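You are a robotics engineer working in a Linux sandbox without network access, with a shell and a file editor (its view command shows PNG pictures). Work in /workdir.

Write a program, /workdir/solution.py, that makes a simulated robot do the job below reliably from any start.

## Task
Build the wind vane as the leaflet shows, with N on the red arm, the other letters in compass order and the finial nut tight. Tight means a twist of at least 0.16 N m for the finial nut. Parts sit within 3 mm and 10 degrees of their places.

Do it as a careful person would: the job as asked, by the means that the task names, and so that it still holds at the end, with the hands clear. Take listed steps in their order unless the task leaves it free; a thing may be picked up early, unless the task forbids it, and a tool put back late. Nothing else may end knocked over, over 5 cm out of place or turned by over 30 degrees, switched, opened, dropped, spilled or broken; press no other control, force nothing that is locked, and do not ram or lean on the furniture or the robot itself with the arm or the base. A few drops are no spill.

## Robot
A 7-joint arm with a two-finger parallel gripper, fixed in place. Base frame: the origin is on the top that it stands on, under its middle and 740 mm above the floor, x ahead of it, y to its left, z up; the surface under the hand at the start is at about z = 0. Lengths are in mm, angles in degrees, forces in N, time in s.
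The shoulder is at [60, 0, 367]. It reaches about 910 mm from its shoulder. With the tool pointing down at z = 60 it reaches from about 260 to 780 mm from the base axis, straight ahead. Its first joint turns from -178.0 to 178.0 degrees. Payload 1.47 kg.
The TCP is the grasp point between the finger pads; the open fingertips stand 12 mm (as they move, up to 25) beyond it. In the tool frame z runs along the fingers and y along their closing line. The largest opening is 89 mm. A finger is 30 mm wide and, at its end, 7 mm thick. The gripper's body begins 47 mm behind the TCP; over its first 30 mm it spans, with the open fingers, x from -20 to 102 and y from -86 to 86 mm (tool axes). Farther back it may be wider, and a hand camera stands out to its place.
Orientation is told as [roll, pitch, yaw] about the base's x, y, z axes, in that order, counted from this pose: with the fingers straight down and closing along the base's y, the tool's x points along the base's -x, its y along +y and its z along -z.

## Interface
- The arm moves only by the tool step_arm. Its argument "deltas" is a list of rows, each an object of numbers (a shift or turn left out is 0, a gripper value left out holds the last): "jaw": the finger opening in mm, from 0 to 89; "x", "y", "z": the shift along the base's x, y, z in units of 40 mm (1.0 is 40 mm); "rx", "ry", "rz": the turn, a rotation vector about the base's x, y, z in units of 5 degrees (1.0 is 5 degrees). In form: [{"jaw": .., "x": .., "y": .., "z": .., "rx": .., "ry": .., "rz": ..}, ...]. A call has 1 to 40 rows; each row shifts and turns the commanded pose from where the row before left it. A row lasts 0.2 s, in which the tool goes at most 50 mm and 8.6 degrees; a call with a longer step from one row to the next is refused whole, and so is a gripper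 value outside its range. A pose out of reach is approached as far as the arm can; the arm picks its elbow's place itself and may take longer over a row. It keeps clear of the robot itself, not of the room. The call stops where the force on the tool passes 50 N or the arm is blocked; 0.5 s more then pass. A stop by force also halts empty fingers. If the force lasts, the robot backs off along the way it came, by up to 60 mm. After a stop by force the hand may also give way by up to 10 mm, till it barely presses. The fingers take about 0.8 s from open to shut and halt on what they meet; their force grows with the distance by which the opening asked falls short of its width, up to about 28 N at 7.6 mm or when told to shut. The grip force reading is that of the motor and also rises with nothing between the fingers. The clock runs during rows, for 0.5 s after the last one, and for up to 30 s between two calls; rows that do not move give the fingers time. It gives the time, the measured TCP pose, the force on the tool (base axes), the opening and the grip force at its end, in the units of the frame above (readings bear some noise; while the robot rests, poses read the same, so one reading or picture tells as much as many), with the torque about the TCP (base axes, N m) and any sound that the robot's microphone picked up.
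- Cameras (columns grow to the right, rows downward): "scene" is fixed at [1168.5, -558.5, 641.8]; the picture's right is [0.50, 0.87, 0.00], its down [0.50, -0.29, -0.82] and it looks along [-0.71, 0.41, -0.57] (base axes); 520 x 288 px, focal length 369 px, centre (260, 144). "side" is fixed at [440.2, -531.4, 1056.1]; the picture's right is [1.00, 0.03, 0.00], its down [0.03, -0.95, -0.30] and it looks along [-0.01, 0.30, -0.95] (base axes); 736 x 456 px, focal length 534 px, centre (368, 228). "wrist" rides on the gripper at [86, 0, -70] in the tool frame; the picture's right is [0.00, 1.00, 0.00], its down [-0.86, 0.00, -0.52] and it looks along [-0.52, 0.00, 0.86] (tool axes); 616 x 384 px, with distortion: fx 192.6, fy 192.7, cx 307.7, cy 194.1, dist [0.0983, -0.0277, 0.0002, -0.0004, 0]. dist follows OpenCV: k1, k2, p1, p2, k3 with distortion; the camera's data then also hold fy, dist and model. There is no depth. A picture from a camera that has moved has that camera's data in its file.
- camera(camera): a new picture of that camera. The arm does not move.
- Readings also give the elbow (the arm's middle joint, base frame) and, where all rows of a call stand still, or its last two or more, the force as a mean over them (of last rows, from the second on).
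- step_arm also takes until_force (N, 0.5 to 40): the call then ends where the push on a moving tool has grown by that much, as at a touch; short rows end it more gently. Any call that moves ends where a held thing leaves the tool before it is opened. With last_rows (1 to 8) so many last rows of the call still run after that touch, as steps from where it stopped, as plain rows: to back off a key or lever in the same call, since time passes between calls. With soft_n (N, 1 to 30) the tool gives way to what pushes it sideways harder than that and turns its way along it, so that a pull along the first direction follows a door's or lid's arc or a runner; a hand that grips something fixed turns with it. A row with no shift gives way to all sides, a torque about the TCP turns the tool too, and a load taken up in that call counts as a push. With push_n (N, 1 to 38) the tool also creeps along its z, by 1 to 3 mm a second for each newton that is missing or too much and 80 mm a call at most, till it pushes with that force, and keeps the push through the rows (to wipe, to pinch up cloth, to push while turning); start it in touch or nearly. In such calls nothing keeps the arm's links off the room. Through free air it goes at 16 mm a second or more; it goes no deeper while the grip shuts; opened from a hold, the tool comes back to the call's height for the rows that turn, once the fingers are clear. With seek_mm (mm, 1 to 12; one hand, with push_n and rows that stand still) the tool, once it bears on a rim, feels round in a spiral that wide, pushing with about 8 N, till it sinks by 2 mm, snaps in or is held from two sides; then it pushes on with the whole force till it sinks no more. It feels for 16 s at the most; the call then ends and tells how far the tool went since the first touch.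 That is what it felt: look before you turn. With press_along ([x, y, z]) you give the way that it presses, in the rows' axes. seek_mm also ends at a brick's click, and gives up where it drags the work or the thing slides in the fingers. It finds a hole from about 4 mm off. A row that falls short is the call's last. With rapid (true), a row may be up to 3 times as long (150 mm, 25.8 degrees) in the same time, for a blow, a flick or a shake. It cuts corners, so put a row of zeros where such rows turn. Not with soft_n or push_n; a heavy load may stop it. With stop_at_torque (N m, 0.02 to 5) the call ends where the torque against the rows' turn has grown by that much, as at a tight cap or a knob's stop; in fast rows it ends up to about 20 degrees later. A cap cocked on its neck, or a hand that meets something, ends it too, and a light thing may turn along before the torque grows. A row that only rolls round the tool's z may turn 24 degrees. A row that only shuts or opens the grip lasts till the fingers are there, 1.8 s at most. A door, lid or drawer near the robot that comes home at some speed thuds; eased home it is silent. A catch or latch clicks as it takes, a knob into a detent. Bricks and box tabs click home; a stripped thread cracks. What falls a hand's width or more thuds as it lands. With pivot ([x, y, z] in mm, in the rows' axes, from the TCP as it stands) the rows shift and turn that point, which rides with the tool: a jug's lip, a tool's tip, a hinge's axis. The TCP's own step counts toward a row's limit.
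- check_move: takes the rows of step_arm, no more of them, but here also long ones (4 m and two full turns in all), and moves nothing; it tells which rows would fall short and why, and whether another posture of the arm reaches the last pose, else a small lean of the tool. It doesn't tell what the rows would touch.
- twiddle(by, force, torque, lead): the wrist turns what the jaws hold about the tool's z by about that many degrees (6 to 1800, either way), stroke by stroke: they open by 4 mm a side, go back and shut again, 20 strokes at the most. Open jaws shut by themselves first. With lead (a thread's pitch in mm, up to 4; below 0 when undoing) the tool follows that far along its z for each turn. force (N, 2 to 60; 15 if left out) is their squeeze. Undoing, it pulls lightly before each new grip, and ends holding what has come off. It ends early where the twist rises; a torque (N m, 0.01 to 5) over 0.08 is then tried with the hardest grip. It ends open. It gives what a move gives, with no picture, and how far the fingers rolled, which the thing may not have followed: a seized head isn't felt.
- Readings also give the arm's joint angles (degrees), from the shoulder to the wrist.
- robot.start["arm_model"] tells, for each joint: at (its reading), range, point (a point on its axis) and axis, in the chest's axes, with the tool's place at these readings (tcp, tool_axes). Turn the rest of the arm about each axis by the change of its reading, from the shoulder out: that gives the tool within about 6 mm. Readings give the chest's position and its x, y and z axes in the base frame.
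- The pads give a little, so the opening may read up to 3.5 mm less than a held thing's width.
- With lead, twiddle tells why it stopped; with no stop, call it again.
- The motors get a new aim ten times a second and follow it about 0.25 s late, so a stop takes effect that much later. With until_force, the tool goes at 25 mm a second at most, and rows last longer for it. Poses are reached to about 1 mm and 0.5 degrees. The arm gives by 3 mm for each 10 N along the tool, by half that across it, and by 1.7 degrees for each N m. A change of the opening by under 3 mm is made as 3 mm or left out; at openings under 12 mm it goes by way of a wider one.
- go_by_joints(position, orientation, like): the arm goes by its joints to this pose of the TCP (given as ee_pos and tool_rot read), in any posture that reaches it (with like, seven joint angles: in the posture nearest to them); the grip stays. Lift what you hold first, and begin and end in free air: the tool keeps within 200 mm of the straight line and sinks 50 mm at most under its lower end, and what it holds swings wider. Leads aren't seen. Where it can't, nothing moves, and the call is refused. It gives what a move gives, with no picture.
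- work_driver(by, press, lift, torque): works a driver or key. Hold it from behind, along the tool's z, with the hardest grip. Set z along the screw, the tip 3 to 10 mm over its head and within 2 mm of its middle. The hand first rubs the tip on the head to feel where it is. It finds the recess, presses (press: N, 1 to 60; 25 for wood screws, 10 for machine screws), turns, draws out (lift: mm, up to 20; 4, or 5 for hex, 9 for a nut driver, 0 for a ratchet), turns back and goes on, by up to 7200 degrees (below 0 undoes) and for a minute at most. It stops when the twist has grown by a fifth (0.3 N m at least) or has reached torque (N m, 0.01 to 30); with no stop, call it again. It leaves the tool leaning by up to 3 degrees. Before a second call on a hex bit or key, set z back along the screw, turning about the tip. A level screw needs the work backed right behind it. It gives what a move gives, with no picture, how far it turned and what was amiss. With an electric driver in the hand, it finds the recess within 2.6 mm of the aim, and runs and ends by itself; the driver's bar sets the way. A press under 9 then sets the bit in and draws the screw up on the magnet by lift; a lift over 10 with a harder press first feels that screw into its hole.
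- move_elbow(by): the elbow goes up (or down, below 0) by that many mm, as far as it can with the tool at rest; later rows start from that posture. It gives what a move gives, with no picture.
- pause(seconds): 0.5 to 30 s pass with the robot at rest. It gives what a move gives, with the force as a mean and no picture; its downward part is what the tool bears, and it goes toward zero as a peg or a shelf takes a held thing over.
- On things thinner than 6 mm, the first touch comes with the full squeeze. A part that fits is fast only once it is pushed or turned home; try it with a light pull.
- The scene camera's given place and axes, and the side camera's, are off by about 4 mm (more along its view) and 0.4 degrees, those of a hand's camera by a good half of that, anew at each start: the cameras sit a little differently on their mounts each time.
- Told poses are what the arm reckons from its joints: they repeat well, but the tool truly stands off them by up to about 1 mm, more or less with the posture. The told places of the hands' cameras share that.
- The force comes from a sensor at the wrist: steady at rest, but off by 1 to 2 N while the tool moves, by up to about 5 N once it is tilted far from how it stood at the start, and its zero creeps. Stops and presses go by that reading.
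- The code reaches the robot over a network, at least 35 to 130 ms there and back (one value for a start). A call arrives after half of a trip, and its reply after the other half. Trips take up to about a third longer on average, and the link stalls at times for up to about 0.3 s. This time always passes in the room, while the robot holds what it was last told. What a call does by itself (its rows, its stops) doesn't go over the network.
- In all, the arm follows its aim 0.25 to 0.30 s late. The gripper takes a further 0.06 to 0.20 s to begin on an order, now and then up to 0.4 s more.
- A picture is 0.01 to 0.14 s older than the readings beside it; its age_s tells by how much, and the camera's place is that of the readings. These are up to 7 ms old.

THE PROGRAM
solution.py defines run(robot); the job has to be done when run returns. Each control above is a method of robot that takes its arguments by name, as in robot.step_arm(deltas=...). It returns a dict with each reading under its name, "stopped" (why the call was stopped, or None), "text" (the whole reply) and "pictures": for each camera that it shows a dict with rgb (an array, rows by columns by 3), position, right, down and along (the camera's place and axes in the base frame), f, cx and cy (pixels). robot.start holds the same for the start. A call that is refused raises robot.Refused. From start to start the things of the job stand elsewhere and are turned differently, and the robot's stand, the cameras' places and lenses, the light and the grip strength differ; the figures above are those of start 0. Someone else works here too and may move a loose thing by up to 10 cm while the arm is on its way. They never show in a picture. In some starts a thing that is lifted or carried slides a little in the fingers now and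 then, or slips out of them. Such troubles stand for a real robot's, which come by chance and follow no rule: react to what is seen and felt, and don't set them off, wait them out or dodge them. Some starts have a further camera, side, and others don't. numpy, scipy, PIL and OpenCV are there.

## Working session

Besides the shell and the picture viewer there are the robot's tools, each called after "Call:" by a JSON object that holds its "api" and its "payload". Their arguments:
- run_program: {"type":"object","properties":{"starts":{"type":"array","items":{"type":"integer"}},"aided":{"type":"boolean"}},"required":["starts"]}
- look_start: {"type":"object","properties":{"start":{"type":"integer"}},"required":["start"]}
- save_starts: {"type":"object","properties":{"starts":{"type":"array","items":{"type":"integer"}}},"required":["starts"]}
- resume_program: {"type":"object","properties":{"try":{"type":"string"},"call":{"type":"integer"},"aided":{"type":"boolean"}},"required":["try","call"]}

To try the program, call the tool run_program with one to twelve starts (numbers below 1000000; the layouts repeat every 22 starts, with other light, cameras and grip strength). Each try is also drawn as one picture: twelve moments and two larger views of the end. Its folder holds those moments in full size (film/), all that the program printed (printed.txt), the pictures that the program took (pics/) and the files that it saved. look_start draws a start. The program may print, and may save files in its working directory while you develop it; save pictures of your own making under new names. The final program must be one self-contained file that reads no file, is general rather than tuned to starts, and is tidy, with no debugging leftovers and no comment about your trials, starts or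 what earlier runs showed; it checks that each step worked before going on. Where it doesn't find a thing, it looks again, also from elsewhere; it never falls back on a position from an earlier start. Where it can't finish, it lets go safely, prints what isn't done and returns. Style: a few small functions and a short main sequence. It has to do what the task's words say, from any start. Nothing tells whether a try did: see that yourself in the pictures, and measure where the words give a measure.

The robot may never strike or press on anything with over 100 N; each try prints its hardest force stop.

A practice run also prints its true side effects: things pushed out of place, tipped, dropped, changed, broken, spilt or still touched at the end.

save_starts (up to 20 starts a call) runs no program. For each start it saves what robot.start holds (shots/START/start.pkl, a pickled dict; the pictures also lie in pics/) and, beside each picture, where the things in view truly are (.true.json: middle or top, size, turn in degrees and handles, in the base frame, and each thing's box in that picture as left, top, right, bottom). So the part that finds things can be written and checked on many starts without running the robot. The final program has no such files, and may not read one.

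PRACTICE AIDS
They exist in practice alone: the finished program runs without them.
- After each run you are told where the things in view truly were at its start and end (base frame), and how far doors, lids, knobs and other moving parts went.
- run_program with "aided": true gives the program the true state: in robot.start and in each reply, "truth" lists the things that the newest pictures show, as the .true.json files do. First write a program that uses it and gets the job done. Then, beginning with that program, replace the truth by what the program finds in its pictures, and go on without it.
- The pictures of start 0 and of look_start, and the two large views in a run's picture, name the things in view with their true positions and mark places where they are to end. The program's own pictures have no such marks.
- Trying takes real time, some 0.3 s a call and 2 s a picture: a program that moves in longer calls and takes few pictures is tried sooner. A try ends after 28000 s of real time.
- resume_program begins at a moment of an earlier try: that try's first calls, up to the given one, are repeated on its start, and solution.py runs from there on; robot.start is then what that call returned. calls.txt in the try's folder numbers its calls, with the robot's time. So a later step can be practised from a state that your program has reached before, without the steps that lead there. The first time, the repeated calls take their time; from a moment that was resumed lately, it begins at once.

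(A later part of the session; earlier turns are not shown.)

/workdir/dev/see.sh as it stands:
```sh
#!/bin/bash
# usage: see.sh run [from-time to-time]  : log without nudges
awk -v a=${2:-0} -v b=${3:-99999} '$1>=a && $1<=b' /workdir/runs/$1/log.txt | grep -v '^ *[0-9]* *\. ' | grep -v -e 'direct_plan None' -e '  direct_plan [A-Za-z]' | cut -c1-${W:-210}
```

Call:
{"api": "run_program", "payload": {"starts": [150,151,152,153,154,155,156,157,158,159,160,161], "aided": true}}

```text
start 150: the program ran to its end; ended at 1716 s after 935 calls; force stops 0; side effects: none; picture: runs/043_start150/film.png
truly, at the start (base frame, mm): north letter middle [362.0, 22.0, 27.0], turned 89.0 degrees; east letter middle [207.0, 128.0, 27.0], turned 124.0 degrees; south letter middle [440.0, -70.0, 27.0], turned -104.0 degrees; west letter middle [564.0, 18.0, 27.0], turned -120.0 degrees; ball bearing middle [267.0, -152.0, 5.0], turned 5.0 degrees; cup hub middle [241.0, 63.0, 11.0], turned 21.0 degrees; wind scoop middle [684.0, 211.0, 9.0], turned -44.0 degrees; wind scoop middle [745.0, 296.0, 9.0], turned 27.0 degrees; wind scoop middle [570.0, 280.0, 9.0], turned 141.0 degrees; hub cover middle [721.0, 449.0, 15.0], turned 108.0 degrees; fish vane middle [556.0, 82.0, 32.0], turned 45.0 degrees; finial nut middle [451.0, 533.0, 14.0], turned -152.0 degrees; compass cross middle [435.0, 202.0, 73.0], turned 45.0 degrees; vane rest middle [555.0, 81.0, 12.0], turned 45.0 degrees; cup board middle [573.0, 373.0, 10.0], turned 55.0 degrees; leaflet middle [212.0, 494.0, 133.0], turned 38.0 degrees
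truly, at the end (base frame, mm): north letter middle [360.0, 275.0, 41.0], turned 45.0 degrees; east letter middle [509.0, 275.0, 41.0], turned 45.0 degrees; south letter middle [509.0, 127.0, 41.0], turned 44.0 degrees; west letter middle [360.0, 127.0, 41.0], turned -135.0 degrees; ball bearing middle [435.0, 201.0, 55.0], turned -82.0 degrees; cup hub middle [434.0, 201.0, 71.0], turned 42.0 degrees; wind scoop middle [447.0, 248.0, 85.0], turned 73.0 degrees; wind scoop middle [387.0, 188.0, 85.0], turned -168.0 degrees; wind scoop middle [468.0, 166.0, 85.0], turned -48.0 degrees; hub cover middle [435.0, 201.0, 97.0], turned -122.0 degrees; fish vane middle [427.0, 193.0, 132.0], turned 45.0 degrees; finial nut middle [435.0, 201.0, 148.0], turned -63.0 degrees; compass cross middle [435.0, 201.0, 73.0], turned 45.0 degrees; vane rest middle [554.0, 81.0, 12.0], turned 45.0 degrees; cup board middle [573.0, 373.0, 10.0], turned 55.0 degrees
The wind vane is built.

start 151: the program ran to its end; ended at 1960 s after 1103 calls; force stops 0; side effects: none; picture: runs/043_start151/film.png
truly, at the start (base frame, mm): north letter middle [731.0, -85.0, 27.0], turned -154.0 degrees; east letter middle [688.0, -298.0, 27.0], turned 122.0 degrees; south letter middle [807.0, 59.0, 27.0], turned 60.0 degrees; west letter middle [735.0, -203.0, 27.0], turned -71.0 degrees; ball bearing middle [730.0, 58.0, 5.0], turned -43.0 degrees; cup hub middle [759.0, -12.0, 11.0], turned 16.0 degrees; wind scoop middle [483.0, -302.0, 9.0], turned -169.0 degrees; wind scoop middle [189.0, -178.0, 9.0], turned 104.0 degrees; wind scoop middle [343.0, -124.0, 21.0], turned 22.0 degrees; hub cover middle [377.0, -312.0, 15.0], turned -101.0 degrees; fish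 vane middle [456.0, 56.0, 32.0], turned 170.0 degrees; finial nut middle [211.0, -304.0, 14.0], turned 162.0 degrees; cup board middle [277.0, -115.0, 10.0], turned -174.0 degrees; compass cross middle [550.0, -135.0, 73.0], turned -180.0 degrees
truly, at the end (base frame, mm): north letter middle [550.0, -240.0, 41.0], turned -180.0 degrees; east letter middle [445.0, -135.0, 41.0], turned 180.0 degrees; south letter middle [550.0, -30.0, 41.0], turned 179.0 degrees; west letter middle [655.0, -135.0, 41.0], turned -180.0 degrees; ball bearing middle [550.0, -135.0, 55.0], turned 63.0 degrees; cup hub middle [550.0, -135.0, 71.0], turned 180.0 degrees; wind scoop middle [593.0, -158.0, 85.0], turned -30.0 degrees; wind scoop middle [509.0, -161.0, 85.0], turned -150.0 degrees; wind scoop middle [549.0, -87.0, 85.0], turned 90.0 degrees; hub cover middle [550.0, -135.0, 97.0], turned -2.0 degrees; fish vane middle [561.0, -135.0, 132.0], turned 178.0 degrees; finial nut middle [550.0, -135.0, 148.0], turned -63.0 degrees; compass cross middle [550.0, -135.0, 73.0], turned -180.0 degrees; leaflet middle [667.0, -455.0, 133.0], turned -180.0 degrees; vane rest middle [516.0, 51.0, 12.0], turned 174.0 degrees; cup board middle [277.0, -115.0, 10.0], turned -174.0 degrees
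The wind vane is built.

start 152: the program ran to its end; ended at 1935 s after 1099 calls; force stops 0; side effects: none; picture: runs/043_start152/film.png
truly, at the start (base frame, mm): north letter middle [634.0, -97.0, 27.0], turned -166.0 degrees; east letter middle [624.0, 44.0, 27.0], turned -6.0 degrees; south letter middle [774.0, -52.0, 27.0], turned -157.0 degrees; west letter middle [863.0, -119.0, 27.0], turned -25.0 degrees; ball bearing middle [652.0, 2.0, 5.0], turned 167.0 degrees; cup hub middle [673.0, -189.0, 11.0], turned 6.0 degrees; wind scoop middle [261.0, 41.0, 9.0], turned -173.0 degrees; wind scoop middle [278.0, -284.0, 9.0], turned -3.0 degrees; wind scoop middle [253.0, 16.0, 9.0], turned -2.0 degrees; hub cover middle [37.0, -313.0, 15.0], turned 74.0 degrees; fish vane middle [472.0, 35.0, 32.0], turned 179.0 degrees; vane rest middle [425.0, 42.0, 12.0], turned 174.0 degrees; compass cross middle [450.0, -135.0, 73.0], turned -180.0 degrees; cup board middle [227.0, -102.0, 10.0], turned -178.0 degrees
truly, at the end (base frame, mm): north letter middle [450.0, -247.0, 41.0], turned -180.0 degrees; east letter middle [345.0, -142.0, 41.0], turned 180.0 degrees; south letter middle [450.0, -37.0, 41.0], turned -180.0 degrees; west letter middle [554.0, -142.0, 41.0], turned -180.0 degrees; ball bearing middle [449.0, -142.0, 55.0], turned -177.0 degrees; cup hub middle [450.0, -142.0, 71.0], turned -63.0 degrees; wind scoop middle [450.0, -94.0, 85.0], turned 87.0 degrees; wind scoop middle [408.0, -166.0, 85.0], turned -153.0 degrees; wind scoop middle [491.0, -167.0, 85.0], turned -33.0 degrees; hub cover middle [449.0, -143.0, 97.0], turned 11.0 degrees; fish vane middle [460.0, -142.0, 132.0], turned 180.0 degrees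; finial nut middle [449.0, -142.0, 148.0], turned -67.0 degrees; compass cross middle [449.0, -142.0, 73.0], turned 180.0 degrees; leaflet middle [531.0, -456.0, 133.0], turned 177.0 degrees; vane rest middle [425.0, 43.0, 12.0], turned 174.0 degrees; cup board middle [227.0, -102.0, 10.0], turned -178.0 degrees
scoop 2: the hand met something
scoop 2: the hand met something
scoop 2: it does not go on
scoop 3: it is not where it was
The wind vane is built.

start 153: the program ran to its end; ended at 1769 s after 965 calls; force stops 0; side effects: none; picture: runs/043_start153/film.png
truly, at the start (base frame, mm): north letter middle [279.0, -52.0, 27.0], turned 81.0 degrees; east letter middle [322.0, 245.0, 27.0], turned 27.0 degrees; south letter middle [416.0, -61.0, 27.0], turned -97.0 degrees; west letter middle [263.0, 16.0, 27.0], turned -83.0 degrees; ball bearing middle [378.0, 36.0, 5.0], turned -28.0 degrees; cup hub middle [352.0, -39.0, 11.0], turned 137.0 degrees; wind scoop middle [680.0, 255.0, 21.0], turned -174.0 degrees; wind scoop middle [762.0, 299.0, 9.0], turned 62.0 degrees; wind scoop middle [659.0, 480.0, 9.0], turned -46.0 degrees; hub cover middle [490.0, 421.0, 15.0], turned 6.0 degrees; fish vane middle [586.0, 37.0, 32.0], turned -136.0 degrees; finial nut middle [809.0, 243.0, 14.0], turned -9.0 degrees; compass cross middle [470.0, 166.0, 73.0], turned 45.0 degrees; vane rest middle [572.0, 3.0, 12.0], turned 50.0 degrees; leaflet middle [204.0, 434.0, 133.0], turned 42.0 degrees; cup board middle [651.0, 308.0, 10.0], turned 46.0 degrees
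truly, at the end (base frame, mm): north letter middle [396.0, 241.0, 41.0], turned 46.0 degrees; east letter middle [544.0, 241.0, 41.0], turned 46.0 degrees; south letter middle [544.0, 92.0, 41.0], turned 45.0 degrees; west letter middle [396.0, 92.0, 41.0], turned 45.0 degrees; ball bearing middle [470.0, 166.0, 55.0], turned 134.0 degrees; cup hub middle [470.0, 166.0, 71.0], turned 162.0 degrees; wind scoop middle [483.0, 213.0, 85.0], turned 72.0 degrees; wind scoop middle [424.0, 154.0, 85.0], turned -168.0 degrees; wind scoop middle [504.0, 132.0, 85.0], turned -47.0 degrees; hub cover middle [470.0, 167.0, 97.0], turned 71.0 degrees; fish vane middle [463.0, 159.0, 132.0], turned 45.0 degrees; finial nut middle [470.0, 166.0, 148.0], turned -93.0 degrees; compass cross middle [470.0, 166.0, 73.0], turned 45.0 degrees; vane rest middle [572.0, 3.0, 12.0], turned 50.0 degrees; cup board middle [651.0, 308.0, 10.0], turned 46.0 degrees
bearing: it is not where it was
bearing: it is not where it was
The wind vane is built.

start 154: the program ran to its end; ended at 1968 s after 1135 calls; force stops 0; side effects: none; picture: runs/043_start154/film.png
truly, at the start (base frame, mm): north letter middle [247.0, -95.0, 27.0], turned -136.0 degrees; east letter middle [208.0, -215.0, 27.0], turned 151.0 degrees; south letter middle [294.0, -231.0, 27.0], turned 45.0 degrees; west letter middle [290.0, 53.0, 27.0], turned 64.0 degrees; ball bearing middle [88.0, -291.0, 5.0], turned -33.0 degrees; cup hub middle [249.0, -26.0, 11.0], turned -86.0 degrees; wind scoop middle [561.0, -293.0, 9.0], turned 103.0 degrees; wind scoop middle [703.0, -302.0, 25.0], turned 78.0 degrees; wind scoop middle [765.0, 49.0, 9.0], turned -12.0 degrees; hub cover middle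 [643.0, 15.0, 15.0], turned -147.0 degrees; fish vane middle [380.0, -289.0, 32.0], turned 172.0 degrees; finial nut middle [779.0, -233.0, 14.0], turned 165.0 degrees; vane rest middle [441.0, -286.0, 12.0], turned -7.0 degrees; compass cross middle [450.0, -115.0, 73.0], turned 0.0 degrees
truly, at the end (base frame, mm): north letter middle [450.0, -10.0, 41.0], turned 0.0 degrees; east letter middle [554.0, -115.0, 41.0], turned 0.0 degrees; south letter middle [450.0, -220.0, 41.0], turned 0.0 degrees; west letter middle [345.0, -115.0, 41.0], turned 180.0 degrees; ball bearing middle [450.0, -115.0, 55.0], turned 151.0 degrees; cup hub middle [450.0, -115.0, 71.0], turned -123.0 degrees; wind scoop middle [492.0, -91.0, 85.0], turned 27.0 degrees; wind scoop middle [408.0, -90.0, 85.0], turned 146.0 degrees; wind scoop middle [449.0, -163.0, 85.0], turned -93.0 degrees; hub cover middle [450.0, -115.0, 97.0], turned 155.0 degrees; fish vane middle [439.0, -115.0, 132.0], turned 0.0 degrees; finial nut middle [450.0, -115.0, 148.0], turned -150.0 degrees; compass cross middle [450.0, -115.0, 73.0], turned 0.0 degrees; vane rest middle [441.0, -286.0, 12.0], turned -7.0 degrees; cup board middle [655.0, -205.0, 10.0], turned -4.0 degrees
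hub: it is not where it was
hub: it is not where it was
scoop 2: it does not sit on its seat
The wind vane is built.

start 155: the program ran to its end; ended at 1713 s after 932 calls; force stops 0; side effects: none; picture: runs/043_start155/film.png
truly, at the start (base frame, mm): north letter middle [690.0, -62.0, 27.0], turned -101.0 degrees; east letter middle [568.0, -313.0, 27.0], turned -72.0 degrees; south letter middle [627.0, -71.0, 27.0], turned 129.0 degrees; west letter middle [681.0, 4.0, 27.0], turned -71.0 degrees; ball bearing middle [683.0, -153.0, 5.0], turned -101.0 degrees; cup hub middle [814.0, -30.0, 11.0], turned -111.0 degrees; wind scoop middle [91.0, -219.0, 9.0], turned -30.0 degrees; wind scoop middle [282.0, -76.0, 9.0], turned 78.0 degrees; wind scoop middle [152.0, -312.0, 9.0], turned 19.0 degrees; hub cover middle [305.0, -311.0, 15.0], turned -92.0 degrees; fish vane middle [294.0, 24.0, 25.0], turned -177.0 degrees; finial nut middle [159.0, -244.0, 14.0], turned -176.0 degrees; vane rest middle [460.0, 33.0, 12.0], turned -177.0 degrees; compass cross middle [450.0, -135.0, 73.0], turned -180.0 degrees; cup board middle [205.0, -115.0, 10.0], turned -180.0 degrees
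truly, at the end (base frame, mm): north letter middle [450.0, -240.0, 41.0], turned -179.0 degrees; east letter middle [345.0, -135.0, 41.0], turned -180.0 degrees; south letter middle [449.0, -30.0, 41.0], turned -180.0 degrees; west letter middle [554.0, -134.0, 41.0], turned 0.0 degrees; ball bearing middle [449.0, -135.0, 55.0], turned -103.0 degrees; cup hub middle [449.0, -135.0, 71.0], turned 177.0 degrees; wind scoop middle [450.0, -87.0, 85.0], turned 87.0 degrees; wind scoop middle [491.0, -160.0, 85.0], turned -33.0 degrees; wind scoop middle [407.0, -159.0, 85.0], turned -153.0 degrees; hub cover middle [449.0, -135.0, 97.0], turned -24.0 degrees; fish vane middle [460.0, -135.0, 132.0], turned 180.0 degrees; finial nut middle [449.0, -135.0, 148.0], turned 105.0 degrees; compass cross middle [449.0, -135.0, 73.0], turned -180.0 degrees; leaflet middle [478.0, -471.0, 133.0], turned -175.0 degrees; vane rest middle [460.0, 33.0, 12.0], turned -177.0 degrees; cup board middle [205.0, -115.0, 10.0], turned -180.0 degrees
The wind vane is built.

start 156: the program ran to its end; ended at 1715 s after 953 calls; force stops 0; side effects: none; picture: runs/043_start156/film.png
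truly, at the start (base frame, mm): north letter middle [664.0, -315.0, 27.0], turned -137.0 degrees; east letter middle [464.0, -387.0, 27.0], turned -56.0 degrees; south letter middle [767.0, -461.0, 27.0], turned 47.0 degrees; west letter middle [759.0, -182.0, 27.0], turned -152.0 degrees; ball bearing middle [691.0, -446.0, 5.0], turned 106.0 degrees; cup hub middle [745.0, -332.0, 11.0], turned 14.0 degrees; wind scoop middle [293.0, 57.0, 16.0], turned -131.0 degrees; wind scoop middle [376.0, -69.0, 9.0], turned 55.0 degrees; wind scoop middle [332.0, -290.0, 9.0], turned 170.0 degrees; hub cover middle [194.0, -117.0, 15.0], turned -65.0 degrees; fish vane middle [521.0, 35.0, 20.0], turned 152.0 degrees; finial nut middle [379.0, 143.0, 14.0], turned -63.0 degrees; cup board middle [313.0, -17.0, 10.0], turned 127.0 degrees
truly, at the end (base frame, mm): north letter middle [430.0, -275.0, 41.0], turned 134.0 degrees; east letter middle [431.0, -127.0, 41.0], turned 135.0 degrees; south letter middle [579.0, -127.0, 41.0], turned 134.0 degrees; west letter middle [578.0, -275.0, 41.0], turned 136.0 degrees; ball bearing middle [504.0, -201.0, 55.0], turned -135.0 degrees; cup hub middle [504.0, -201.0, 71.0], turned -105.0 degrees; wind scoop middle [519.0, -247.0, 85.0], turned -75.0 degrees; wind scoop middle [537.0, -166.0, 85.0], turned 45.0 degrees; wind scoop middle [457.0, -191.0, 85.0], turned 165.0 degrees; hub cover middle [504.0, -201.0, 97.0], turned 72.0 degrees; fish vane middle [512.0, -209.0, 132.0], turned 133.0 degrees; finial nut middle [504.0, -201.0, 148.0], turned 125.0 degrees; compass cross middle [504.0, -201.0, 73.0], turned 135.0 degrees; vane rest middle [627.0, -82.0, 12.0], turned 135.0 degrees; leaflet middle [313.0, -477.0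, 133.0], turned 130.0 degrees; cup board middle [313.0, -17.0, 10.0], turned 127.0 degrees
scoop 1: the jaws missed it
The wind vane is built.

start 157: the program ran to its end; ended at 1772 s after 1030 calls; force stops 0; side effects: none; picture: runs/043_start157/film.png
truly, at the start (base frame, mm): north letter middle [683.0, -309.0, 27.0], turned 146.0 degrees; east letter middle [762.0, -65.0, 27.0], turned -122.0 degrees; south letter middle [776.0, -224.0, 27.0], turned 46.0 degrees; west letter middle [702.0, -96.0, 27.0], turned 84.0 degrees; ball bearing middle [778.0, 10.0, 5.0], turned 37.0 degrees; cup hub middle [804.0, -153.0, 11.0], turned -160.0 degrees; wind scoop middle [315.0, -128.0, 21.0], turned -47.0 degrees; wind scoop middle [289.0, 24.0, 9.0], turned 94.0 degrees; wind scoop middle [577.0, -282.0, 9.0], turned 23.0 degrees; hub cover middle [230.0, -341.0, 15.0], turned 62.0 degrees; fish vane middle [516.0, 71.0, 20.0], turned -174.0 degrees; finial nut middle [132.0, -198.0, 14.0], turned -179.0 degrees; cup board middle [298.0, -187.0, 10.0], turned 171.0 degrees; leaflet middle [568.0, -468.0, 133.0], turned 177.0 degrees
truly, at the end (base frame, mm): north letter middle [550.0, -241.0, 41.0], turned -180.0 degrees; east letter middle [445.0, -135.0, 41.0], turned 179.0 degrees; south letter middle [549.0, -30.0, 41.0], turned 180.0 degrees; west letter middle [654.0, -136.0, 41.0], turned -179.0 degrees; ball bearing middle [549.0, -136.0, 55.0], turned -11.0 degrees; cup hub middle [550.0, -135.0, 71.0], turned -59.0 degrees; wind scoop middle [547.0, -87.0, 85.0], turned 91.0 degrees; wind scoop middle [593.0, -157.0, 85.0], turned -29.0 degrees; wind scoop middle [509.0, -162.0, 85.0], turned -149.0 degrees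; hub cover middle [550.0, -136.0, 97.0], turned 35.0 degrees; fish vane middle [560.0, -136.0, 132.0], turned 180.0 degrees; finial nut middle [549.0, -136.0, 148.0], turned -100.0 degrees; compass cross middle [549.0, -136.0, 73.0], turned 180.0 degrees; leaflet middle [568.0, -468.0, 133.0], turned 177.0 degrees; vane rest middle [540.0, 27.0, 12.0], turned 179.0 degrees; cup board middle [298.0, -187.0, 10.0], turned 171.0 degrees
The wind vane is built.

start 158: the program ran to its end; ended at 1605 s after 906 calls; force stops 0; side effects: none; picture: runs/043_start158/film.png
truly, at the start (base frame, mm): north letter middle [650.0, 354.0, 27.0], turned 2.0 degrees; east letter middle [598.0, 483.0, 27.0], turned 133.0 degrees; south letter middle [491.0, 523.0, 27.0], turned -99.0 degrees; west letter middle [684.0, 401.0, 27.0], turned -60.0 degrees; ball bearing middle [425.0, 101.0, 5.0], turned 6.0 degrees; cup hub middle [582.0, 558.0, 11.0], turned 114.0 degrees; wind scoop middle [290.0, -3.0, 9.0], turned 146.0 degrees; wind scoop middle [306.0, 102.0, 30.0], turned 170.0 degrees; wind scoop middle [208.0, 45.0, 9.0], turned -137.0 degrees; hub cover middle [452.0, 27.0, 15.0], turned -79.0 degrees; fish vane middle [287.0, 347.0, 32.0], turned 42.0 degrees; finial nut middle [284.0, 262.0, 14.0], turned 68.0 degrees; vane rest middle [306.0, 389.0, 12.0], turned -133.0 degrees; compass cross middle [484.0, 293.0, 73.0], turned -135.0 degrees; cup board middle [256.0, 134.0, 10.0], turned -128.0 degrees
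truly, at the end (base frame, mm): north letter middle [558.0, 220.0, 41.0], turned -135.0 degrees; east letter middle [410.0, 220.0, 41.0], turned -135.0 degrees; south letter middle [410.0, 368.0, 41.0], turned -135.0 degrees; west letter middle [558.0, 368.0, 41.0], turned 45.0 degrees; ball bearing middle [484.0, 294.0, 55.0], turned 20.0 degrees; cup hub middle [484.0, 294.0, 71.0], turned -16.0 degrees; wind scoop middle [472.0, 247.0, 85.0], turned -106.0 degrees; wind scoop middle [449.0, 328.0, 85.0], turned 134.0 degrees; wind scoop middle [530.0, 308.0, 85.0], turned 14.0 degrees; hub cover middle [484.0, 293.0, 97.0], turned -123.0 degrees; fish vane middle [491.0, 301.0, 132.0], turned -135.0 degrees; finial nut middle [484.0, 294.0, 148.0], turned -33.0 degrees; compass cross middle [484.0, 294.0, 73.0], turned -135.0 degrees; leaflet middle [755.0, 64.0, 133.0], turned -136.0 degrees; vane rest middle [306.0, 389.0, 12.0], turned -133.0 degrees; cup board middle [256.0, 134.0, 10.0], turned -128.0 degrees
The wind vane is built.

start 159: the program ran to its end; ended at 1703 s after 1001 calls; force stops 0; side effects: none; picture: runs/043_start159/film.png
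truly, at the start (base frame, mm): north letter middle [25.0, -222.0, 27.0], turned -62.0 degrees; east letter middle [83.0, -278.0, 27.0], turned 91.0 degrees; south letter middle [120.0, -173.0, 27.0], turned 109.0 degrees; west letter middle [95.0, -327.0, 27.0], turned -10.0 degrees; ball bearing middle [261.0, -62.0, 5.0], turned 100.0 degrees; cup hub middle [113.0, -393.0, 11.0], turned 10.0 degrees; wind scoop middle [660.0, -101.0, 9.0], turned -60.0 degrees; wind scoop middle [592.0, -268.0, 21.0], turned 80.0 degrees; wind scoop middle [632.0, -396.0, 9.0], turned -44.0 degrees; hub cover middle [752.0, -44.0, 15.0], turned 125.0 degrees; fish vane middle [320.0, -379.0, 32.0], turned -175.0 degrees; finial nut middle [509.0, -295.0, 14.0], turned -148.0 degrees; compass cross middle [350.0, -215.0, 73.0], turned 0.0 degrees; cup board middle [614.0, -277.0, 10.0], turned -5.0 degrees; vane rest middle [356.0, -381.0, 12.0], turned -3.0 degrees; leaflet middle [373.0, 139.0, 133.0], turned -2.0 degrees
truly, at the end (base frame, mm): north letter middle [349.0, -107.0, 41.0], turned -1.0 degrees; east letter middle [453.0, -212.0, 41.0], turned -1.0 degrees; south letter middle [347.0, -317.0, 41.0], turned 0.0 degrees; west letter middle [243.0, -211.0, 41.0], turned 179.0 degrees; ball bearing middle [348.0, -212.0, 55.0], turned -27.0 degrees; cup hub middle [348.0, -212.0, 71.0], turned 14.0 degrees; wind scoop middle [660.0, -101.0, 9.0], turned -60.0 degrees; wind scoop middle [592.0, -268.0, 21.0], turned 80.0 degrees; wind scoop middle [632.0, -396.0, 9.0], turned -44.0 degrees; hub cover middle [752.0, -44.0, 15.0], turned 125.0 degrees; fish vane middle [320.0, -379.0, 32.0], turned -175.0 degrees; finial nut middle [509.0, -295.0, 14.0], turned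 -148.0 degrees; cup board middle [614.0, -277.0, 10.0], turned -5.0 degrees; vane rest middle [356.0, -381.0, 12.0], turned -3.0 degrees; compass cross middle [348.0, -211.0, 73.0], turned 0.0 degrees
hub: it slipped out
bearing: it is not where it was
bearing: it is not where it was
bearing: it is not to be seen
bearing: it is not to be seen
bearing: it is not to be seen
bearing: it is not to be seen
bearing: it is not where it was
bearing: it is not to be seen
bearing: it is not to be seen
bearing: it is not to be seen
bearing: it is not to be seen
bearing: it is not where it was
bearing: it is not to be seen
bearing: it is not to be seen
Not done: bearing, hub, scoop 1, scoop 2, scoop 3, cover, vane, nut

start 160: the program ran to its end; ended at 1747 s after 969 calls; force stops 0; side effects: none; picture: runs/043_start160/film.png
truly, at the start (base frame, mm): north letter middle [46.0, -178.0, 27.0], turned -127.0 degrees; east letter middle [189.0, -40.0, 27.0], turned -161.0 degrees; south letter middle [192.0, -377.0, 27.0], turned -49.0 degrees; west letter middle [259.0, 65.0, 27.0], turned 51.0 degrees; ball bearing middle [488.0, -129.0, 5.0], turned -50.0 degrees; cup hub middle [403.0, -41.0, 11.0], turned 58.0 degrees; wind scoop middle [573.0, -427.0, 9.0], turned 43.0 degrees; wind scoop middle [652.0, -416.0, 9.0], turned 106.0 degrees; wind scoop middle [446.0, -359.0, 14.0], turned 121.0 degrees; hub cover middle [730.0, -331.0, 15.0], turned -134.0 degrees; fish vane middle [355.0, -445.0, 20.0], turned 124.0 degrees; finial nut middle [614.0, -348.0, 14.0], turned 87.0 degrees; leaflet middle [619.0, -29.0, 133.0], turned -49.0 degrees; compass cross middle [343.0, -223.0, 73.0], turned -45.0 degrees
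truly, at the end (base frame, mm): north letter middle [415.0, -148.0, 41.0], turned -45.0 degrees; east letter middle [416.0, -296.0, 41.0], turned -46.0 degrees; south letter middle [268.0, -296.0, 41.0], turned -45.0 degrees; west letter middle [267.0, -148.0, 41.0], turned -46.0 degrees; ball bearing middle [341.0, -222.0, 55.0], turned -155.0 degrees; cup hub middle [341.0, -222.0, 71.0], turned -54.0 degrees; wind scoop middle [386.0, -240.0, 85.0], turned -24.0 degrees; wind scoop middle [334.0, -174.0, 85.0], turned 96.0 degrees; wind scoop middle [303.0, -252.0, 85.0], turned -144.0 degrees; hub cover middle [341.0, -222.0, 97.0], turned 34.0 degrees; fish vane middle [334.0, -214.0, 132.0], turned -45.0 degrees; finial nut middle [341.0, -222.0, 148.0], turned -157.0 degrees; compass cross middle [341.0, -222.0, 73.0], turned -45.0 degrees; vane rest middle [223.0, -343.0, 12.0], turned -45.0 degrees; cup board middle [488.0, -413.0, 10.0], turned -45.0 degrees; leaflet middle [619.0, -29.0, 133.0], turned -49.0 degrees
The wind vane is built.

start 161: the program ran to its end; ended at 1575 s after 885 calls; force stops 0; side effects: none; picture: runs/043_start161/film.png
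truly, at the start (base frame, mm): north letter middle [255.0, 147.0, 27.0], turned -179.0 degrees; east letter middle [376.0, 298.0, 27.0], turned -79.0 degrees; south letter middle [452.0, -27.0, 27.0], turned -43.0 degrees; west letter middle [404.0, -86.0, 27.0], turned -59.0 degrees; ball bearing middle [316.0, 101.0, 5.0], turned 65.0 degrees; cup hub middle [291.0, -44.0, 11.0], turned 121.0 degrees; wind scoop middle [598.0, 444.0, 9.0], turned 59.0 degrees; wind scoop middle [655.0, 388.0, 14.0], turned 61.0 degrees; wind scoop middle [695.0, 138.0, 9.0], turned 129.0 degrees; hub cover middle [541.0, 601.0, 15.0], turned -54.0 degrees; fish vane middle [585.0, 52.0, 32.0], turned 45.0 degrees; finial nut middle [550.0, 464.0, 14.0], turned -75.0 degrees; leaflet middle [232.0, 400.0, 133.0], turned 37.0 degrees; compass cross middle [470.0, 166.0, 73.0], turned 45.0 degrees; cup board middle [656.0, 302.0, 10.0], turned 40.0 degrees; vane rest middle [584.0, 52.0, 12.0], turned 45.0 degrees
truly, at the end (base frame, mm): north letter middle [395.0, 240.0, 41.0], turned 46.0 degrees; east letter middle [544.0, 240.0, 41.0], turned 45.0 degrees; south letter middle [544.0, 92.0, 41.0], turned 45.0 degrees; west letter middle [395.0, 92.0, 41.0], turned 44.0 degrees; ball bearing middle [469.0, 166.0, 55.0], turned -112.0 degrees; cup hub middle [469.0, 166.0, 71.0], turned 164.0 degrees; wind scoop middle [504.0, 132.0, 85.0], turned -46.0 degrees; wind scoop middle [422.0, 152.0, 85.0], turned -166.0 degrees; wind scoop middle [480.0, 212.0, 85.0], turned 74.0 degrees; hub cover middle [469.0, 166.0, 97.0], turned 78.0 degrees; fish vane middle [461.0, 158.0, 132.0], turned 45.0 degrees; finial nut middle [469.0, 166.0, 148.0], turned 64.0 degrees; compass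 cross middle [469.0, 166.0, 73.0], turned 45.0 degrees; vane rest middle [584.0, 51.0, 12.0], turned 45.0 degrees; cup board middle [656.0, 302.0, 10.0], turned 40.0 degrees
The wind vane is built.
```

```bash
cd /workdir; grep -n "advance\|!!" runs/043_start159/log.txt | sed -n 5,30p | cut -c1-160
```

```text
176:  474  advance bearing
291:  692  advance hub
358:  826    !! carry it slipped out
359:  826   !! slide_on it slipped out
368:  845  !! advance it slipped out
369:  845  advance bearing
386:  940   !! inspect it is not where it was
387:  940  !! advance it is not where it was
388:  940  advance bearing
406: 1032   !! inspect it is not where it was
407: 1032  !! advance it is not where it was
408: 1032  advance bearing
423: 1102  !! advance it is not to be seen
424: 1102  advance bearing
435: 1156  !! advance it is not to be seen
436: 1156  advance bearing
446: 1211  !! advance it is not to be seen
447: 1211  advance bearing
457: 1257  !! advance it is not to be seen
458: 1257  advance bearing
472: 1321   !! inspect it is not where it was
473: 1321  !! advance it is not where it was
474: 1321  advance bearing
487: 1380  !! advance it is not to be seen
488: 1380  advance bearing
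498: 1422  !! advance it is not to be seen
```

```bash
cd /workdir; sed -n 291,424p runs/043_start159/log.txt | cut -c1-200
```

```text
  692  advance hub
  692   inspect hub
  710    -> look views[52, 53, 54] 1s
  710    -> search hub 0.88 err[ 0.  -0.1 -0.5][0. 1.] hub 0.81 err[ 0.  -0.1 -0.4][  0. -12.] hub 0.81 err[ 0.  -0.1 -0.5][ 0. 13.] 1s
  710    fit vane [52, 53, 54] share 0.56 moved [ 0.7  0.3 -0.4] [ 0.1  0.9 -0.3] err[-1.2  0.3 -0.1][ 0.  1. -0.]
  710   direct_plan hub
  710   -> direct_plan Plan(Hold(w54 c34 skew0) lean 40 at [ 348.1 -212.9   59.9] up [-0. -0.  1.]) 1s
  710   grip hub Hold(w54 c34 skew0)
  720    fit hub [55] share 0.58 moved [ 0.4  0.  -0.6] [ 0.9 -0.5 -0.5] err[ 0.4 -0.1 -1.2][1. 0.]
  726    shut 51.8 F [-0.8 -0.5  2. ] lean 41
  729   slide_on hub Plan(Hold(w54 c34 skew0) lean 40 at [ 348.1 -212.9   59.9] up [-0. -0.  1.])
  729    carry hub Plan(Hold(w54 c34 skew0) lean 40 at [ 348.1 -212.9   59.9] up [-0. -0.  1.]) 86
  734    INHAND hub 56 lean 40 camup 0.6 nominal err[ 0.4  0.2 -0.7][ 0. -0.] used err[-0.1  0.5 -0.8][1. 0.] w 51.8
  734    fit cross [56] share 0.56 moved [-2.8  0.2  0.2] [ 0. -0. -0.] err[-2.7  1.3  0.1][-0.  0. -0.]
  738    . 0.0 [ 341.9 -213.8  178.7] F [-0.8  0.1 -0.2] 51.8
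  738    lower 3.3
  739     . [ 0.4 -0.  -1.9] [ 341.9 -213.9  177.3] F [-0.8  0.  -0.6] 51.8
  741     . [ 0.4  0.  -0.9] [ 342.4 -214.   177.1] F [-1.9 -0.6  2.4] 51.8
  744     . circle 1.1 [ 342.8 -214.6  176.9] F [-1.8 -0.5  2.9] 51.8
  748     . circle 1.7 [ 343.8 -213.9  176.8] F [ 1.6 -0.3  1.1] 51.8
  749     . [ 0.4 -0.1 -0.9] [ 343.8 -213.9  176.8] F [ 1.6 -0.7  2.4] 51.8
  752     . circle 1.1 [ 344.4 -214.   175.1] F [ 1.9 -1.4 -1. ] 51.8
  754     . [ 0.4 -0.2 -0.9] [ 344.4 -214.   175.1] F [ 1.8 -1.  -0.7] 51.8
  755     . [ 0.4 -0.2 -0.9] [ 344.3 -214.   173.8] F [-0.3 -0.2 -0.9] 51.8
  757     . [ 0.1 -0.  -0.9] [ 344.3 -214.1  172.6] F [-0.7  0.  -0.6] 51.8
  758     . [ 0.  -0.  -0.9] [ 344.3 -213.9  171.5] F [-0.8 -0.2 -0.3] 51.8
  760     . [ 0.  -0.  -0.9] [ 344.3 -213.8  171.5] F [-0.9 -0.2 -0.4] 51.8
  761     . [-0.  -0.  -0.9] [ 344.4 -214.2  170.6] F [ 1.1  1.1 -0.3] 51.8
  763     . [ 0.3  0.1 -0.9] [ 344.3 -214.2  169.8] F [-0.3  0.2 -0.7] 51.8
  764     . [ 0.1  0.  -0.9] [ 344.3 -214.2  168.5] F [-1.   0.  -0.7] 51.8
  766     . [-0.  -0.  -0.9] [ 344.3 -214.2  168.5] F [-1.   0.2 -0.6] 51.8
  767     . [-0.   0.  -0.9] [ 344.4 -213.9  167.6] F [-0.6  0.2 -0.7] 51.8
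  768     . [ 0.   0.  -2.8] [ 344.6 -213.9  164.9] F [-0.8  0.1 -0.8] 51.8
  770     . [ 0.   0.  -0.9] [ 344.4 -214.   163.7] F [-1.2  0.2 -0.3] 51.8
  771     . [-0.1  0.  -0.9] [ 344.4 -214.1  162.7] F [-1.   0.4 -0.5] 51.8
  773     STOP stopped in row 4: the held thing left the tool; the commanded pose is now the measured one [ 344.5 -214.   161.6] [-1.3  0.  -0.1] 40.0
  773     . [-0.   0.  -0.9] [ 344.5 -214.   161.6] F [-1.3  0.  -0.1] 40.0
  775     . [-0.1 -0.  -0.9] [ 344.5 -214.1  161.6] F [-1.7  0.6  3.9] 7.2
  778     . circle 1.7 [ 344.5 -214.1  161.6] F [-1.6  0.1  4.2] 7.2
  778    -> lower False 0s
  780    . [0. 0. 4.] [ 344.3 -213.6  161.6] F [ 0.6 -3.5 -8.9] 7.2
  780    lower 3.3
  781     . [ 0.2 -0.5 -0.9] [ 344.3 -213.6  161.6] F [ 0.2 -3.5 -9. ] 7.2
  782     . [ 0.1 -0.5 -0.9] [ 344.3 -213.6  161.6] F [-2.1  2.4 -6.6] 7.2
  784     . [-0.2  0.3 -0.9] [ 344.3 -213.7  161.6] F [-2.8  3.2 -3.2] 7.2
  785     . [-0.3  0.5 -0.9] [ 344.3 -213.7  161.6] F [-3.4  4.6  0.3] 7.2
  787     . [-0.4  0.7 -0.9] [ 344.2 -213.6  161.6] F [-3.2  2.8  1.9] 7.2
  790     . circle 1.1 [ 344.2 -213.6  161.6] F [-1.4  1.4  3.5] 7.2
  794     . circle 1.7 [ 344.3 -213.6  161.6] F [-1.6  0.8  4.2] 7.2
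  797     . circle 1.1 [ 344.2 -213.6  161.6] F [-1.1  0.5  4.2] 7.2
  801     . circle 1.7 [ 344.3 -213.6  161.6] F [-1.   0.2  4.3] 7.2
  801    -> lower False 0s
  802    . [0. 0. 4.] [ 344.1 -213.5  161.4] F [ 1.2 -3.4 -9. ] 7.2
  802    lower 3.3
  804     . [ 0.3 -0.5 -0.9] [ 344.1 -213.5  161.4] F [-0.1 -2.7 -8.4] 7.2
  805     . [ 0.1 -0.4 -0.9] [ 344.1 -213.5  161.4] F [-1.8  2.4 -6.5] 7.2
  806     . [-0.1  0.3 -0.9] [ 344.1 -213.6  161.4] F [-2.1  3.5 -3.3] 7.2
  808     . [-0.2  0.5 -0.9] [ 344.1 -213.6  161.4] F [-4.5  3.2 -0.1] 7.2
  809     . [-0.6  0.5 -0.9] [ 344.1 -213.5  161.4] F [-2.5  2.5  2.6] 7.2
  813     . circle 1.1 [ 344.1 -213.5  161.4] F [-1.3  1.3  3.8] 7.2
  816     . circle 1.7 [ 344.1 -213.5  161.4] F [-1.1  0.6  3.8] 7.2
  820     . circle 1.1 [ 344.1 -213.5  161.4] F [-1.1  0.3  3.9] 7.2
  823     . circle 1.7 [ 344.1 -213.5  161.4] F [-1.1  0.2  3.7] 7.2
  823    -> lower False 0s
  825    . [0. 0. 4.] [ 343.8 -212.8  161.6] F [ 0.5 -3.2 -8.6] 7.2
  826    STOP stopped in row 6: the held thing left the tool; the commanded pose is now the measured one [ 343.8 -214.5  185.6] [-0.9  0.  -0.4] 0.0
  826    carry hub Plan(Hold(w54 c34 skew0) lean 40 at [ 345.3 -212.7   60.1] up [-0. -0.  1.]) 86
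  826    !! carry it slipped out
  826   !! slide_on it slipped out
  826   let_go hub Hold(w54 c34 skew0)
  827    . 0.0 [ 343.7 -214.5  185.4] F [-0.6  0.3 -0.5] 0.0
  828    . 0.0 [ 343.6 -214.5  185.4] F [-0.8  0.1 -0.4] 0.0
  828    lose hub
  845   -> look views[57, 58] 1s
  845   fit cross [57, 58] share 0.51 moved [ 2.4  1.9 -0.2] [ 0.1 -0.1 -0.2] err[-0.3  0.2 -0.1][-0.  0. -0.]
  845   fit bearing [57, 58] share 0.11 moved [-0.3  0.9  0. ] [-0.1 -0.1  0.1] err[-0.5  1.7 -0.7]1.0
  845   lose bearing
  845  !! advance it slipped out
  845  advance bearing
  845   find_on_cross bearing
  864    -> look views[59, 60] 1s
  864    fit cross [59, 60] share 0.50 moved [-0.1  0.1  0.3] [0. 0. 0.] err[-0.3  0.3  0.2][-0.  0. -0.]
  864   -> find_on_cross False 4s
  864   find_again bearing
  885    -> look views[61, 62, 63] 2s
  885    -> search hub 0.24 err[ 17.3 -15.4 -21.8][ 83. -51.] hub 0.22 err[ 16.1 -15.6 -22.6][ 85. -27.] hub 0.21 err[ 17.7 -15.8 -25.5][ 76. -51.] 3s
  885    discovered
  917    -> look views[64, 65, 66, 67, 68, 69, 70] 5s
  917    -> search hub 0.04 err[-371.7 -209.4  -51.7][127. -58.] hub 0.04 err[-372.7 -209.5  -51.9][127.  -2.] hub 0.03 err[-473.2 -207.   -48.9][126.  45.] 4s
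  917    -> search bearing 0.56 err[-450.8 -235.5  -44.7]125.0 bearing 0.44 err[ 290.7 -209.2  -44.4]60.0 bearing 0.38 err[-445.  -235.   -43.3]122.0 2s
  917    discovered bearing err[-450.8 -235.5  -44.7]125.0 |
  917   -> find_again True 16s
  917   inspect bearing
  940    -> look views[71, 72, 73] 1s
  940    lose bearing
  940   !! inspect it is not where it was
  940  !! advance it is not where it was
  940  advance bearing
  940   find_on_cross bearing
  957    -> look views[74, 75] 1s
  957    fit cross [74, 75] share 0.50 moved [ 0.6 -0.4  0. ] [ 0.  -0.1  0.1] err[ 0.2 -0.1  0.3][ 0. -0. -0.]
  957   -> find_on_cross False 4s
  957   find_again bearing
  975    -> look views[76, 77, 78] 1s
  975    -> search hub 0.01 err[-629.   -20.6  -48. ][  0. -47.] hub 0.01 err[-642.9  -13.3  -60. ][  0. -45.] hub 0.01 err[-616.3  -10.   -51.7][176.  -4.] 1s
  975    discovered
 1009    -> look views[79, 80, 81, 82, 83, 84, 85] 5s
 1009    -> search hub 0.21 err[ 15.4   6.1 -25.5][ 96. -47.] hub 0.21 err[ 15.4   9.5 -24.7][88. 25.] hub 0.19 err[ 15.8   9.7 -24.8][ 86. -56.] 5s
 1009    -> search bearing 0.50 err[ 303.3 -205.1  -50. ]0.0 bearing 0.49 err[ 303.3 -205.   -50. ]0.0 bearing 0.47 err[ 303.3 -204.9  -50. ]0.0 1s
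 1009    discovered bearing err[ 303.3 -205.1  -50. ]0.0 |
 1009   -> find_again True 13s
 1009   inspect bearing
 1032    -> look views[86, 87, 88] 3s
 1032    -> search bearing 0.08 err[ 308.6 -203.5  -38.6]92.0 bearing 0.02 err[ 309.7 -202.3  -37.8]87.0 bearing -0.13 err[ 315.1 -213.5  -44.4]95.0 1s
 1032    lose bearing
 1032   !! inspect it is not where it was
 1032  !! advance it is not where it was
 1032  advance bearing
 1032   find_on_cross bearing
 1046    -> look views[89, 90] 1s
 1046    fit cross [89, 90] share 0.51 moved [-0.4  0.1 -0.2] [-0.   0.1 -0.1] err[-0.2 -0.   0.1][ 0. -0. -0.]
 1046   -> find_on_cross False 4s
 1046   find_again bearing
 1066    -> look views[91, 92, 93] 3s
 1066    -> search hub 0.09 err[ 415.2 -292.   -57.8][139. -51.] hub 0.09 err[ 414.5 -292.7  -57. ][139. -40.] hub 0.09 err[ 415.3 -293.9  -57.8][139. -12.] 2s
 1066    -> search bearing 0.14 err[ 306.7 -205.7  -35.9]85.0 bearing 0.06 err[ 306.4 -205.8  -36.4]88.0 bearing -0.06 err[ 305.1 -206.1  -35.7]88.0 1s
 1066    discovered
 1102    -> look views[94, 95, 96, 97, 98, 99, 100] 5s
 1102    -> search hub 0.17 err[403.  169.  -60.1][  0. -46.] hub 0.17 err[403.1 168.9 -60.1][  0. -57.] hub 0.17 err[402.7 168.7 -60.1][  0. -25.] 4s
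 1102    -> search bearing 0.42 err[ 295.6 -205.3  -33.9]59.0 bearing 0.40 err[ 295.5 -205.1  -33.6]58.0 bearing 0.28 err[ 292.9 -213.7  -30.2]60.0 1s
 1102    discovered
 1102   -> find_again False 15s
 1102  !! advance it is not to be seen
 1102  advance bearing
```

```bash
cd /workdir; grep -n "!! advance" runs/043_start152/log.txt runs/043_start154/log.txt runs/043_start156/log.txt | cut -c1-120; W=190 dev/see.sh 043_start152 930 1400 | grep -v "look views\|lower" | head -90
```

```text
runs/043_start152/log.txt:418:  872  !! advance the hand met something
runs/043_start152/log.txt:430:  906  !! advance the hand met something
runs/043_start152/log.txt:594: 1178  !! advance it does not go on
runs/043_start152/log.txt:656: 1342  !! advance it is not where it was
runs/043_start154/log.txt:380:  745  !! advance it is not where it was
runs/043_start154/log.txt:386:  764  !! advance it is not where it was
runs/043_start154/log.txt:591: 1214  !! advance it does not sit on its seat
runs/043_start156/log.txt:413:  860  !! advance the jaws missed it
  933    shut 33.6 F [ 3.1 -0.9 11.1] lean 32
  936   slide_on scoop 2 Plan(Hold(w36 c93 skew0) lean 60 at [ 450.6 -116.7   68. ] up [ 0. -0.  1.])
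  936    carry scoop 2 Plan(Hold(w36 c93 skew0) lean 60 at [ 450.6 -116.7   68. ] up [ 0. -0.  1.]) 11.5
  951    INHAND scoop 2 78 lean 60 camup 0.9 nominal err[-1.7 -0.2 11.4][ 0. -0.  0.] used err[-0.8 -0.3  3.5][ 0. 12.  2.] w 33.6
  951    fit cross [78] share 0.60 moved [-0.1  0.4 -0.7] [-0.1  0.  -0. ] err[0.7 0.9 0.1][-0.  0.  0.]
  951    fit hub [78] share 0.45 moved [-0.1 -0.1  0.1] [-0.   0.  -0.5] err[0.6 0.8 0.2][0. 1.]
  951    sounded scoop 2 0.28 err[-242.8  -37.7   19.4][-104. -110.   23.] scoop 2 0.38 err[-250.6  -37.7   24. ][-103. -113.   24.] scoop 2 0.40 err[-250.9  -37.7   24.3][-103. -112.   24.]
  960    FELT nominal [-1.2  0.1 12.6] seen [-2.2 -0.4  4.7]
 1020    carry scoop 2 Plan(Hold(w36 c93 skew0) lean 60 at [ 450.7 -116.2   68.2] up [-0.  0.  1.]) 11.5
 1021    INHAND scoop 2 79 lean 60 camup 0.9 nominal err[-1.1 -1.2 11.8][-0.  0.  2.] used err[-1.3 -1.2  1.4][-1.  1.  3.] w 33.6
 1021    fit cross [79] share 0.50 moved [-0.5 -4.3 -0.5] [-0.1  0.  -0.1] err[ 1.2  1.6 -0.4][-0.  0. -0.]
 1021    fit hub [79] share 0.41 moved [-0.1 -0.2  0.1] [-0.  -0.   0.5] err[ 1.1  1.4 -0.3][0. 2.]
 1021    sounded scoop 2 0.24 err[-242.7  -38.5   19.5][-105. -116.   21.] scoop 2 0.38 err[-250.6  -37.7   24. ][-102. -113.   23.] scoop 2 0.39 err[-250.8  -37.8   24.2][-102. -113.   23.]
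 1032    FELT nominal [ 0.4 -1.2 15. ] seen [ 0.1 -0.1  4.2]
 1080    carry scoop 2 Plan(Hold(w36 c93 skew0) lean 60 at [ 450.  -120.6   67.7] up [-0.  0.  1.]) 11.5
 1081    INHAND scoop 2 80 lean 60 camup 0.9 nominal err[-0.7 -0.7 11.7][0. 0. 2.] used err[ 0.  -1.   3.7][ 1. 15.  4.] w 33.2
 1081    fit cross [80] share 0.59 moved [-0.3 -0.7  0.1] [ 0.  -0.   0.1] err[ 0.8  0.9 -0.3][-0.  0.  0.]
 1081    fit hub [80] share 0.34 moved [-0.1  0.3 -0.1] [ 0.  -0.  -0.1] err[ 0.8  1.2 -0.4][0. 0.]
 1081    sounded scoop 2 0.24 err[-242.6  -38.1   19.5][-106. -117.   20.] scoop 2 0.43 err[-250.3  -37.9   23.7][-103. -112.   23.] scoop 2 0.42 err[-250.5  -37.9   23.9][-103. -112.   23.]
 1091    FELT nominal [ 1.2 -0.3 14.5] seen [ 0.  -0.   4.9]
 1138   !! slide_on it does not go on
 1138   let_go scoop 2 Hold(w36 c93 skew0)
 1139    parking_plan scoop 2 Hold(w36 c93 skew0)
 1139    -> parking_plan Plan(Hold(w36 c93 skew0) lean 30 at [ 232.2 -340.7   12.1] up [ 0. -1.  0.]) 0s
 1139    set_down scoop 2 Plan(Hold(w36 c93 skew0) lean 30 at [ 232.2 -340.7   12.1] up [ 0. -1.  0.])
 1139     carry scoop 2 Plan(Hold(w36 c93 skew0) lean 30 at [ 232.2 -340.7   12.1] up [ 0. -1.  0.]) 0
 1150     INHAND scoop 2 81 lean 30 camup -0.5 nominal err[-5.9  8.1 -0.5][ -9.  11. -21.] used err[-6.3  7.6  2.6][-16.  14. -22.] w 33.2
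 1162     release scoop 2 Hold(w36 c93 skew0)
 1178   fit cross [82, 83] share 0.57 moved [ 0.2 -2.8  0.7] [-0.  -0.2 -0.1] err[1.  1.1 0.3][-0. -0.  0.]
 1178   spin hub [-0.1  0.  -1.2] err[ 1.1  0.5 -0. ][0. 0.] yaw on cross 119
 1178  !! advance it does not go on
 1178  advance scoop 2
 1178   inspect scoop 2
 1192    -> search scoop 0.90 err[ 0.7  0.1 -0.6][-1.  2. -1.] scoop 0.88 err[ 0.6  0.1 -0.4][-0.  4. -1.] scoop 0.56 err[ 8.9 -5.4  6.3][ -68. -136.  -17.] 1s
 1192   -> direct_plan Plan(Hold(w36 c30 skew0) lean 60 at [ 450.3 -124.5   67.9] up [-0.  0.  1.]) 1s
 1192   grip scoop 2 Hold(w36 c30 skew0)
 1199    fit scoop 2 [87] share 0.63 moved [ 0.8 -0.7 -0.7] [0.6 0.1 0.9] err[ 1.6 -0.6 -1.3][-1.  2. -0.]
 1205    shut 35.5 F [-0.6  0.9  4. ] lean 28
 1208   slide_on scoop 2 Plan(Hold(w36 c30 skew0) lean 60 at [ 450.3 -124.5   67.9] up [-0.  0.  1.])
 1208    carry scoop 2 Plan(Hold(w36 c30 skew0) lean 60 at [ 450.3 -124.5   67.9] up [-0.  0.  1.]) 11.5
 1221    INHAND scoop 2 88 lean 60 camup 0.9 nominal err[-1.7  0.3 -1.8][-0. -0. -0.] used err[-1.3  0.5 -2. ][0. 1. 1.] w 35.5
 1221    fit cross [88] share 0.53 moved [ 0.2  0.1 -0.8] [-0.  0. -0.] err[ 1.2  1.1 -0.4][-0.  0. -0.]
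 1221    fit hub [88] share 0.33 moved [-0.2  0.1  0. ] [ 0.   0.  -0.7] err[ 1.   1.2 -0.4][ 0. -1.]
 1253    turn_hub Hold(w36 c30 skew0)
 1253    release scoop 2 Hold(w36 c30 skew0)
 1257    confirm scoop 2
 1273     fit cross [89, 90] share 0.56 moved [ 0.2 -0.7  0.2] [ 0.  0. -0.] err[ 1.4  0.5 -0.2][-0.  0. -0.]
 1273     spin hub [ 0.1  0.1 -0.2] err[ 0.4 -0.3  0. ][0. 2.] yaw on cross 119
 1273     fit scoop 2 [89, 90] share 0.62 moved [ 0.8  0.6 -2.1] [-4.8 -1.  -0.7] err[-0.1  0.3  0.2][-5. -1.  1.]
 1273  advance scoop 3
 1273   find_on_cross scoop 3
 1290    fit cross [91, 92] share 0.54 moved [-1.   0.8 -0.3] [-0.  -0.1  0.2] err[ 0.4  1.3 -0.6][-0. -0.  0.]
 1290    spin hub [-0.1 -0.1 -2. ] err[-0.6  0.5 -1.1][0. 0.] yaw on cross 117
 1290   -> find_on_cross False 2s
 1290   find_again scoop 3
 1318    -> search scoop 0.81 err[-0.  -0.1 -0.9][ 3.  2. -0.] scoop 0.81 err[-0.2 -0.2 -1.6][ 0.  1. -0.] scoop 0.81 err[ 0.1 -0.1 -0.3][ 4.  3. -0.] 1s
 1318    discovered scoop 3 err[-0.  -0.1 -0.9][ 3.  2. -0.] |
 1318   -> find_again True 3s
 1318   inspect scoop 3
 1335    -> search scoop 0.96 err[ 0.3 -0.1 -1. ][1. 2. 0.] scoop 0.64 err[ 1.8 -3.8 -2.3][-37.  -9.  -5.] scoop 0.64 err[-0.9 -2.1  8. ][87. 30. 12.] 1s
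 1335   -> direct_plan Plan(Hold(w36 c42 skew0) lean 50 at [ 464.5 -151.3   66.9] up [ 0. -0.  1.]) 1s
 1335   grip scoop 3 Hold(w36 c42 skew0)
 1342    fit scoop 3 [103] share 0.20 moved [ 1.1 -1.2  0.4] [0.9 0.1 1.7] err[ 1.3 -1.1 -0.4][3. 3. 2.]
 1342   !! grip it is not where it was
 1342  !! advance it is not where it was
 1342  advance scoop 3
 1342   inspect scoop 3
 1358    -> search scoop 0.94 err[ 0.2  1.1 -0.6][2. 2. 1.] scoop 0.65 err[-0.8  2.1  3.1][32.  7.  5.] scoop 0.60 err[ 2.  -2.2 -3.8][-36.  -8.  -4.] 0s
 1358    fit vane [104, 105, 106] share 0.52 moved [-0.8  0.4  0.6] [ 0.4 -0.2  0.2] err[-1.4  1.2  0.8][ 0.  1. -0.]
 1358   -> direct_plan Plan(Hold(w36 c42 skew0) lean 50 at [ 464.5 -151.3   66.9] up [ 0. -0.  1.]) 1s
 1358   grip scoop 3 Hold(w36 c42 skew0)
 1364    fit scoop 3 [107] share 0.67 moved [-0.1 -1.3 -0.5] [-1.5 -1.1  0.1] err[ 0.1 -0.1 -1.2][1. 1. 1.]
 1370    shut 35.9 F [-1.2 -2.   0.3] lean 39
 1373   slide_on scoop 3 Plan(Hold(w36 c42 skew0) lean 50 at [ 464.5 -151.3   66.9] up [ 0. -0.  1.])
 1373    carry scoop 3 Plan(Hold(w36 c42 skew0) lean 50 at [ 464.5 -151.3   66.9] up [ 0. -0.  1.]) 11.5
 1380    INHAND scoop 3 108 lean 50 camup 0.8 nominal err[ 0.8  1.2 -1.8][-0. -0.  0.] used err[ 0.6  1.3 -1.9][ 0. -0.  1.] w 35.9
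 1380    fit cross [108] share 0.50 moved [ 0.  -0.6 -0.5] [ 0.1  0.1 -0.2] err[ 0.4  0.6 -1. ][-0.  0. -0.]
 1380    fit hub [108] share 0.58 moved [-0.2  0.2  0.1] [0. 0. 0.] err[-0.7 -0.2 -0.9][ 0. -0.]
```

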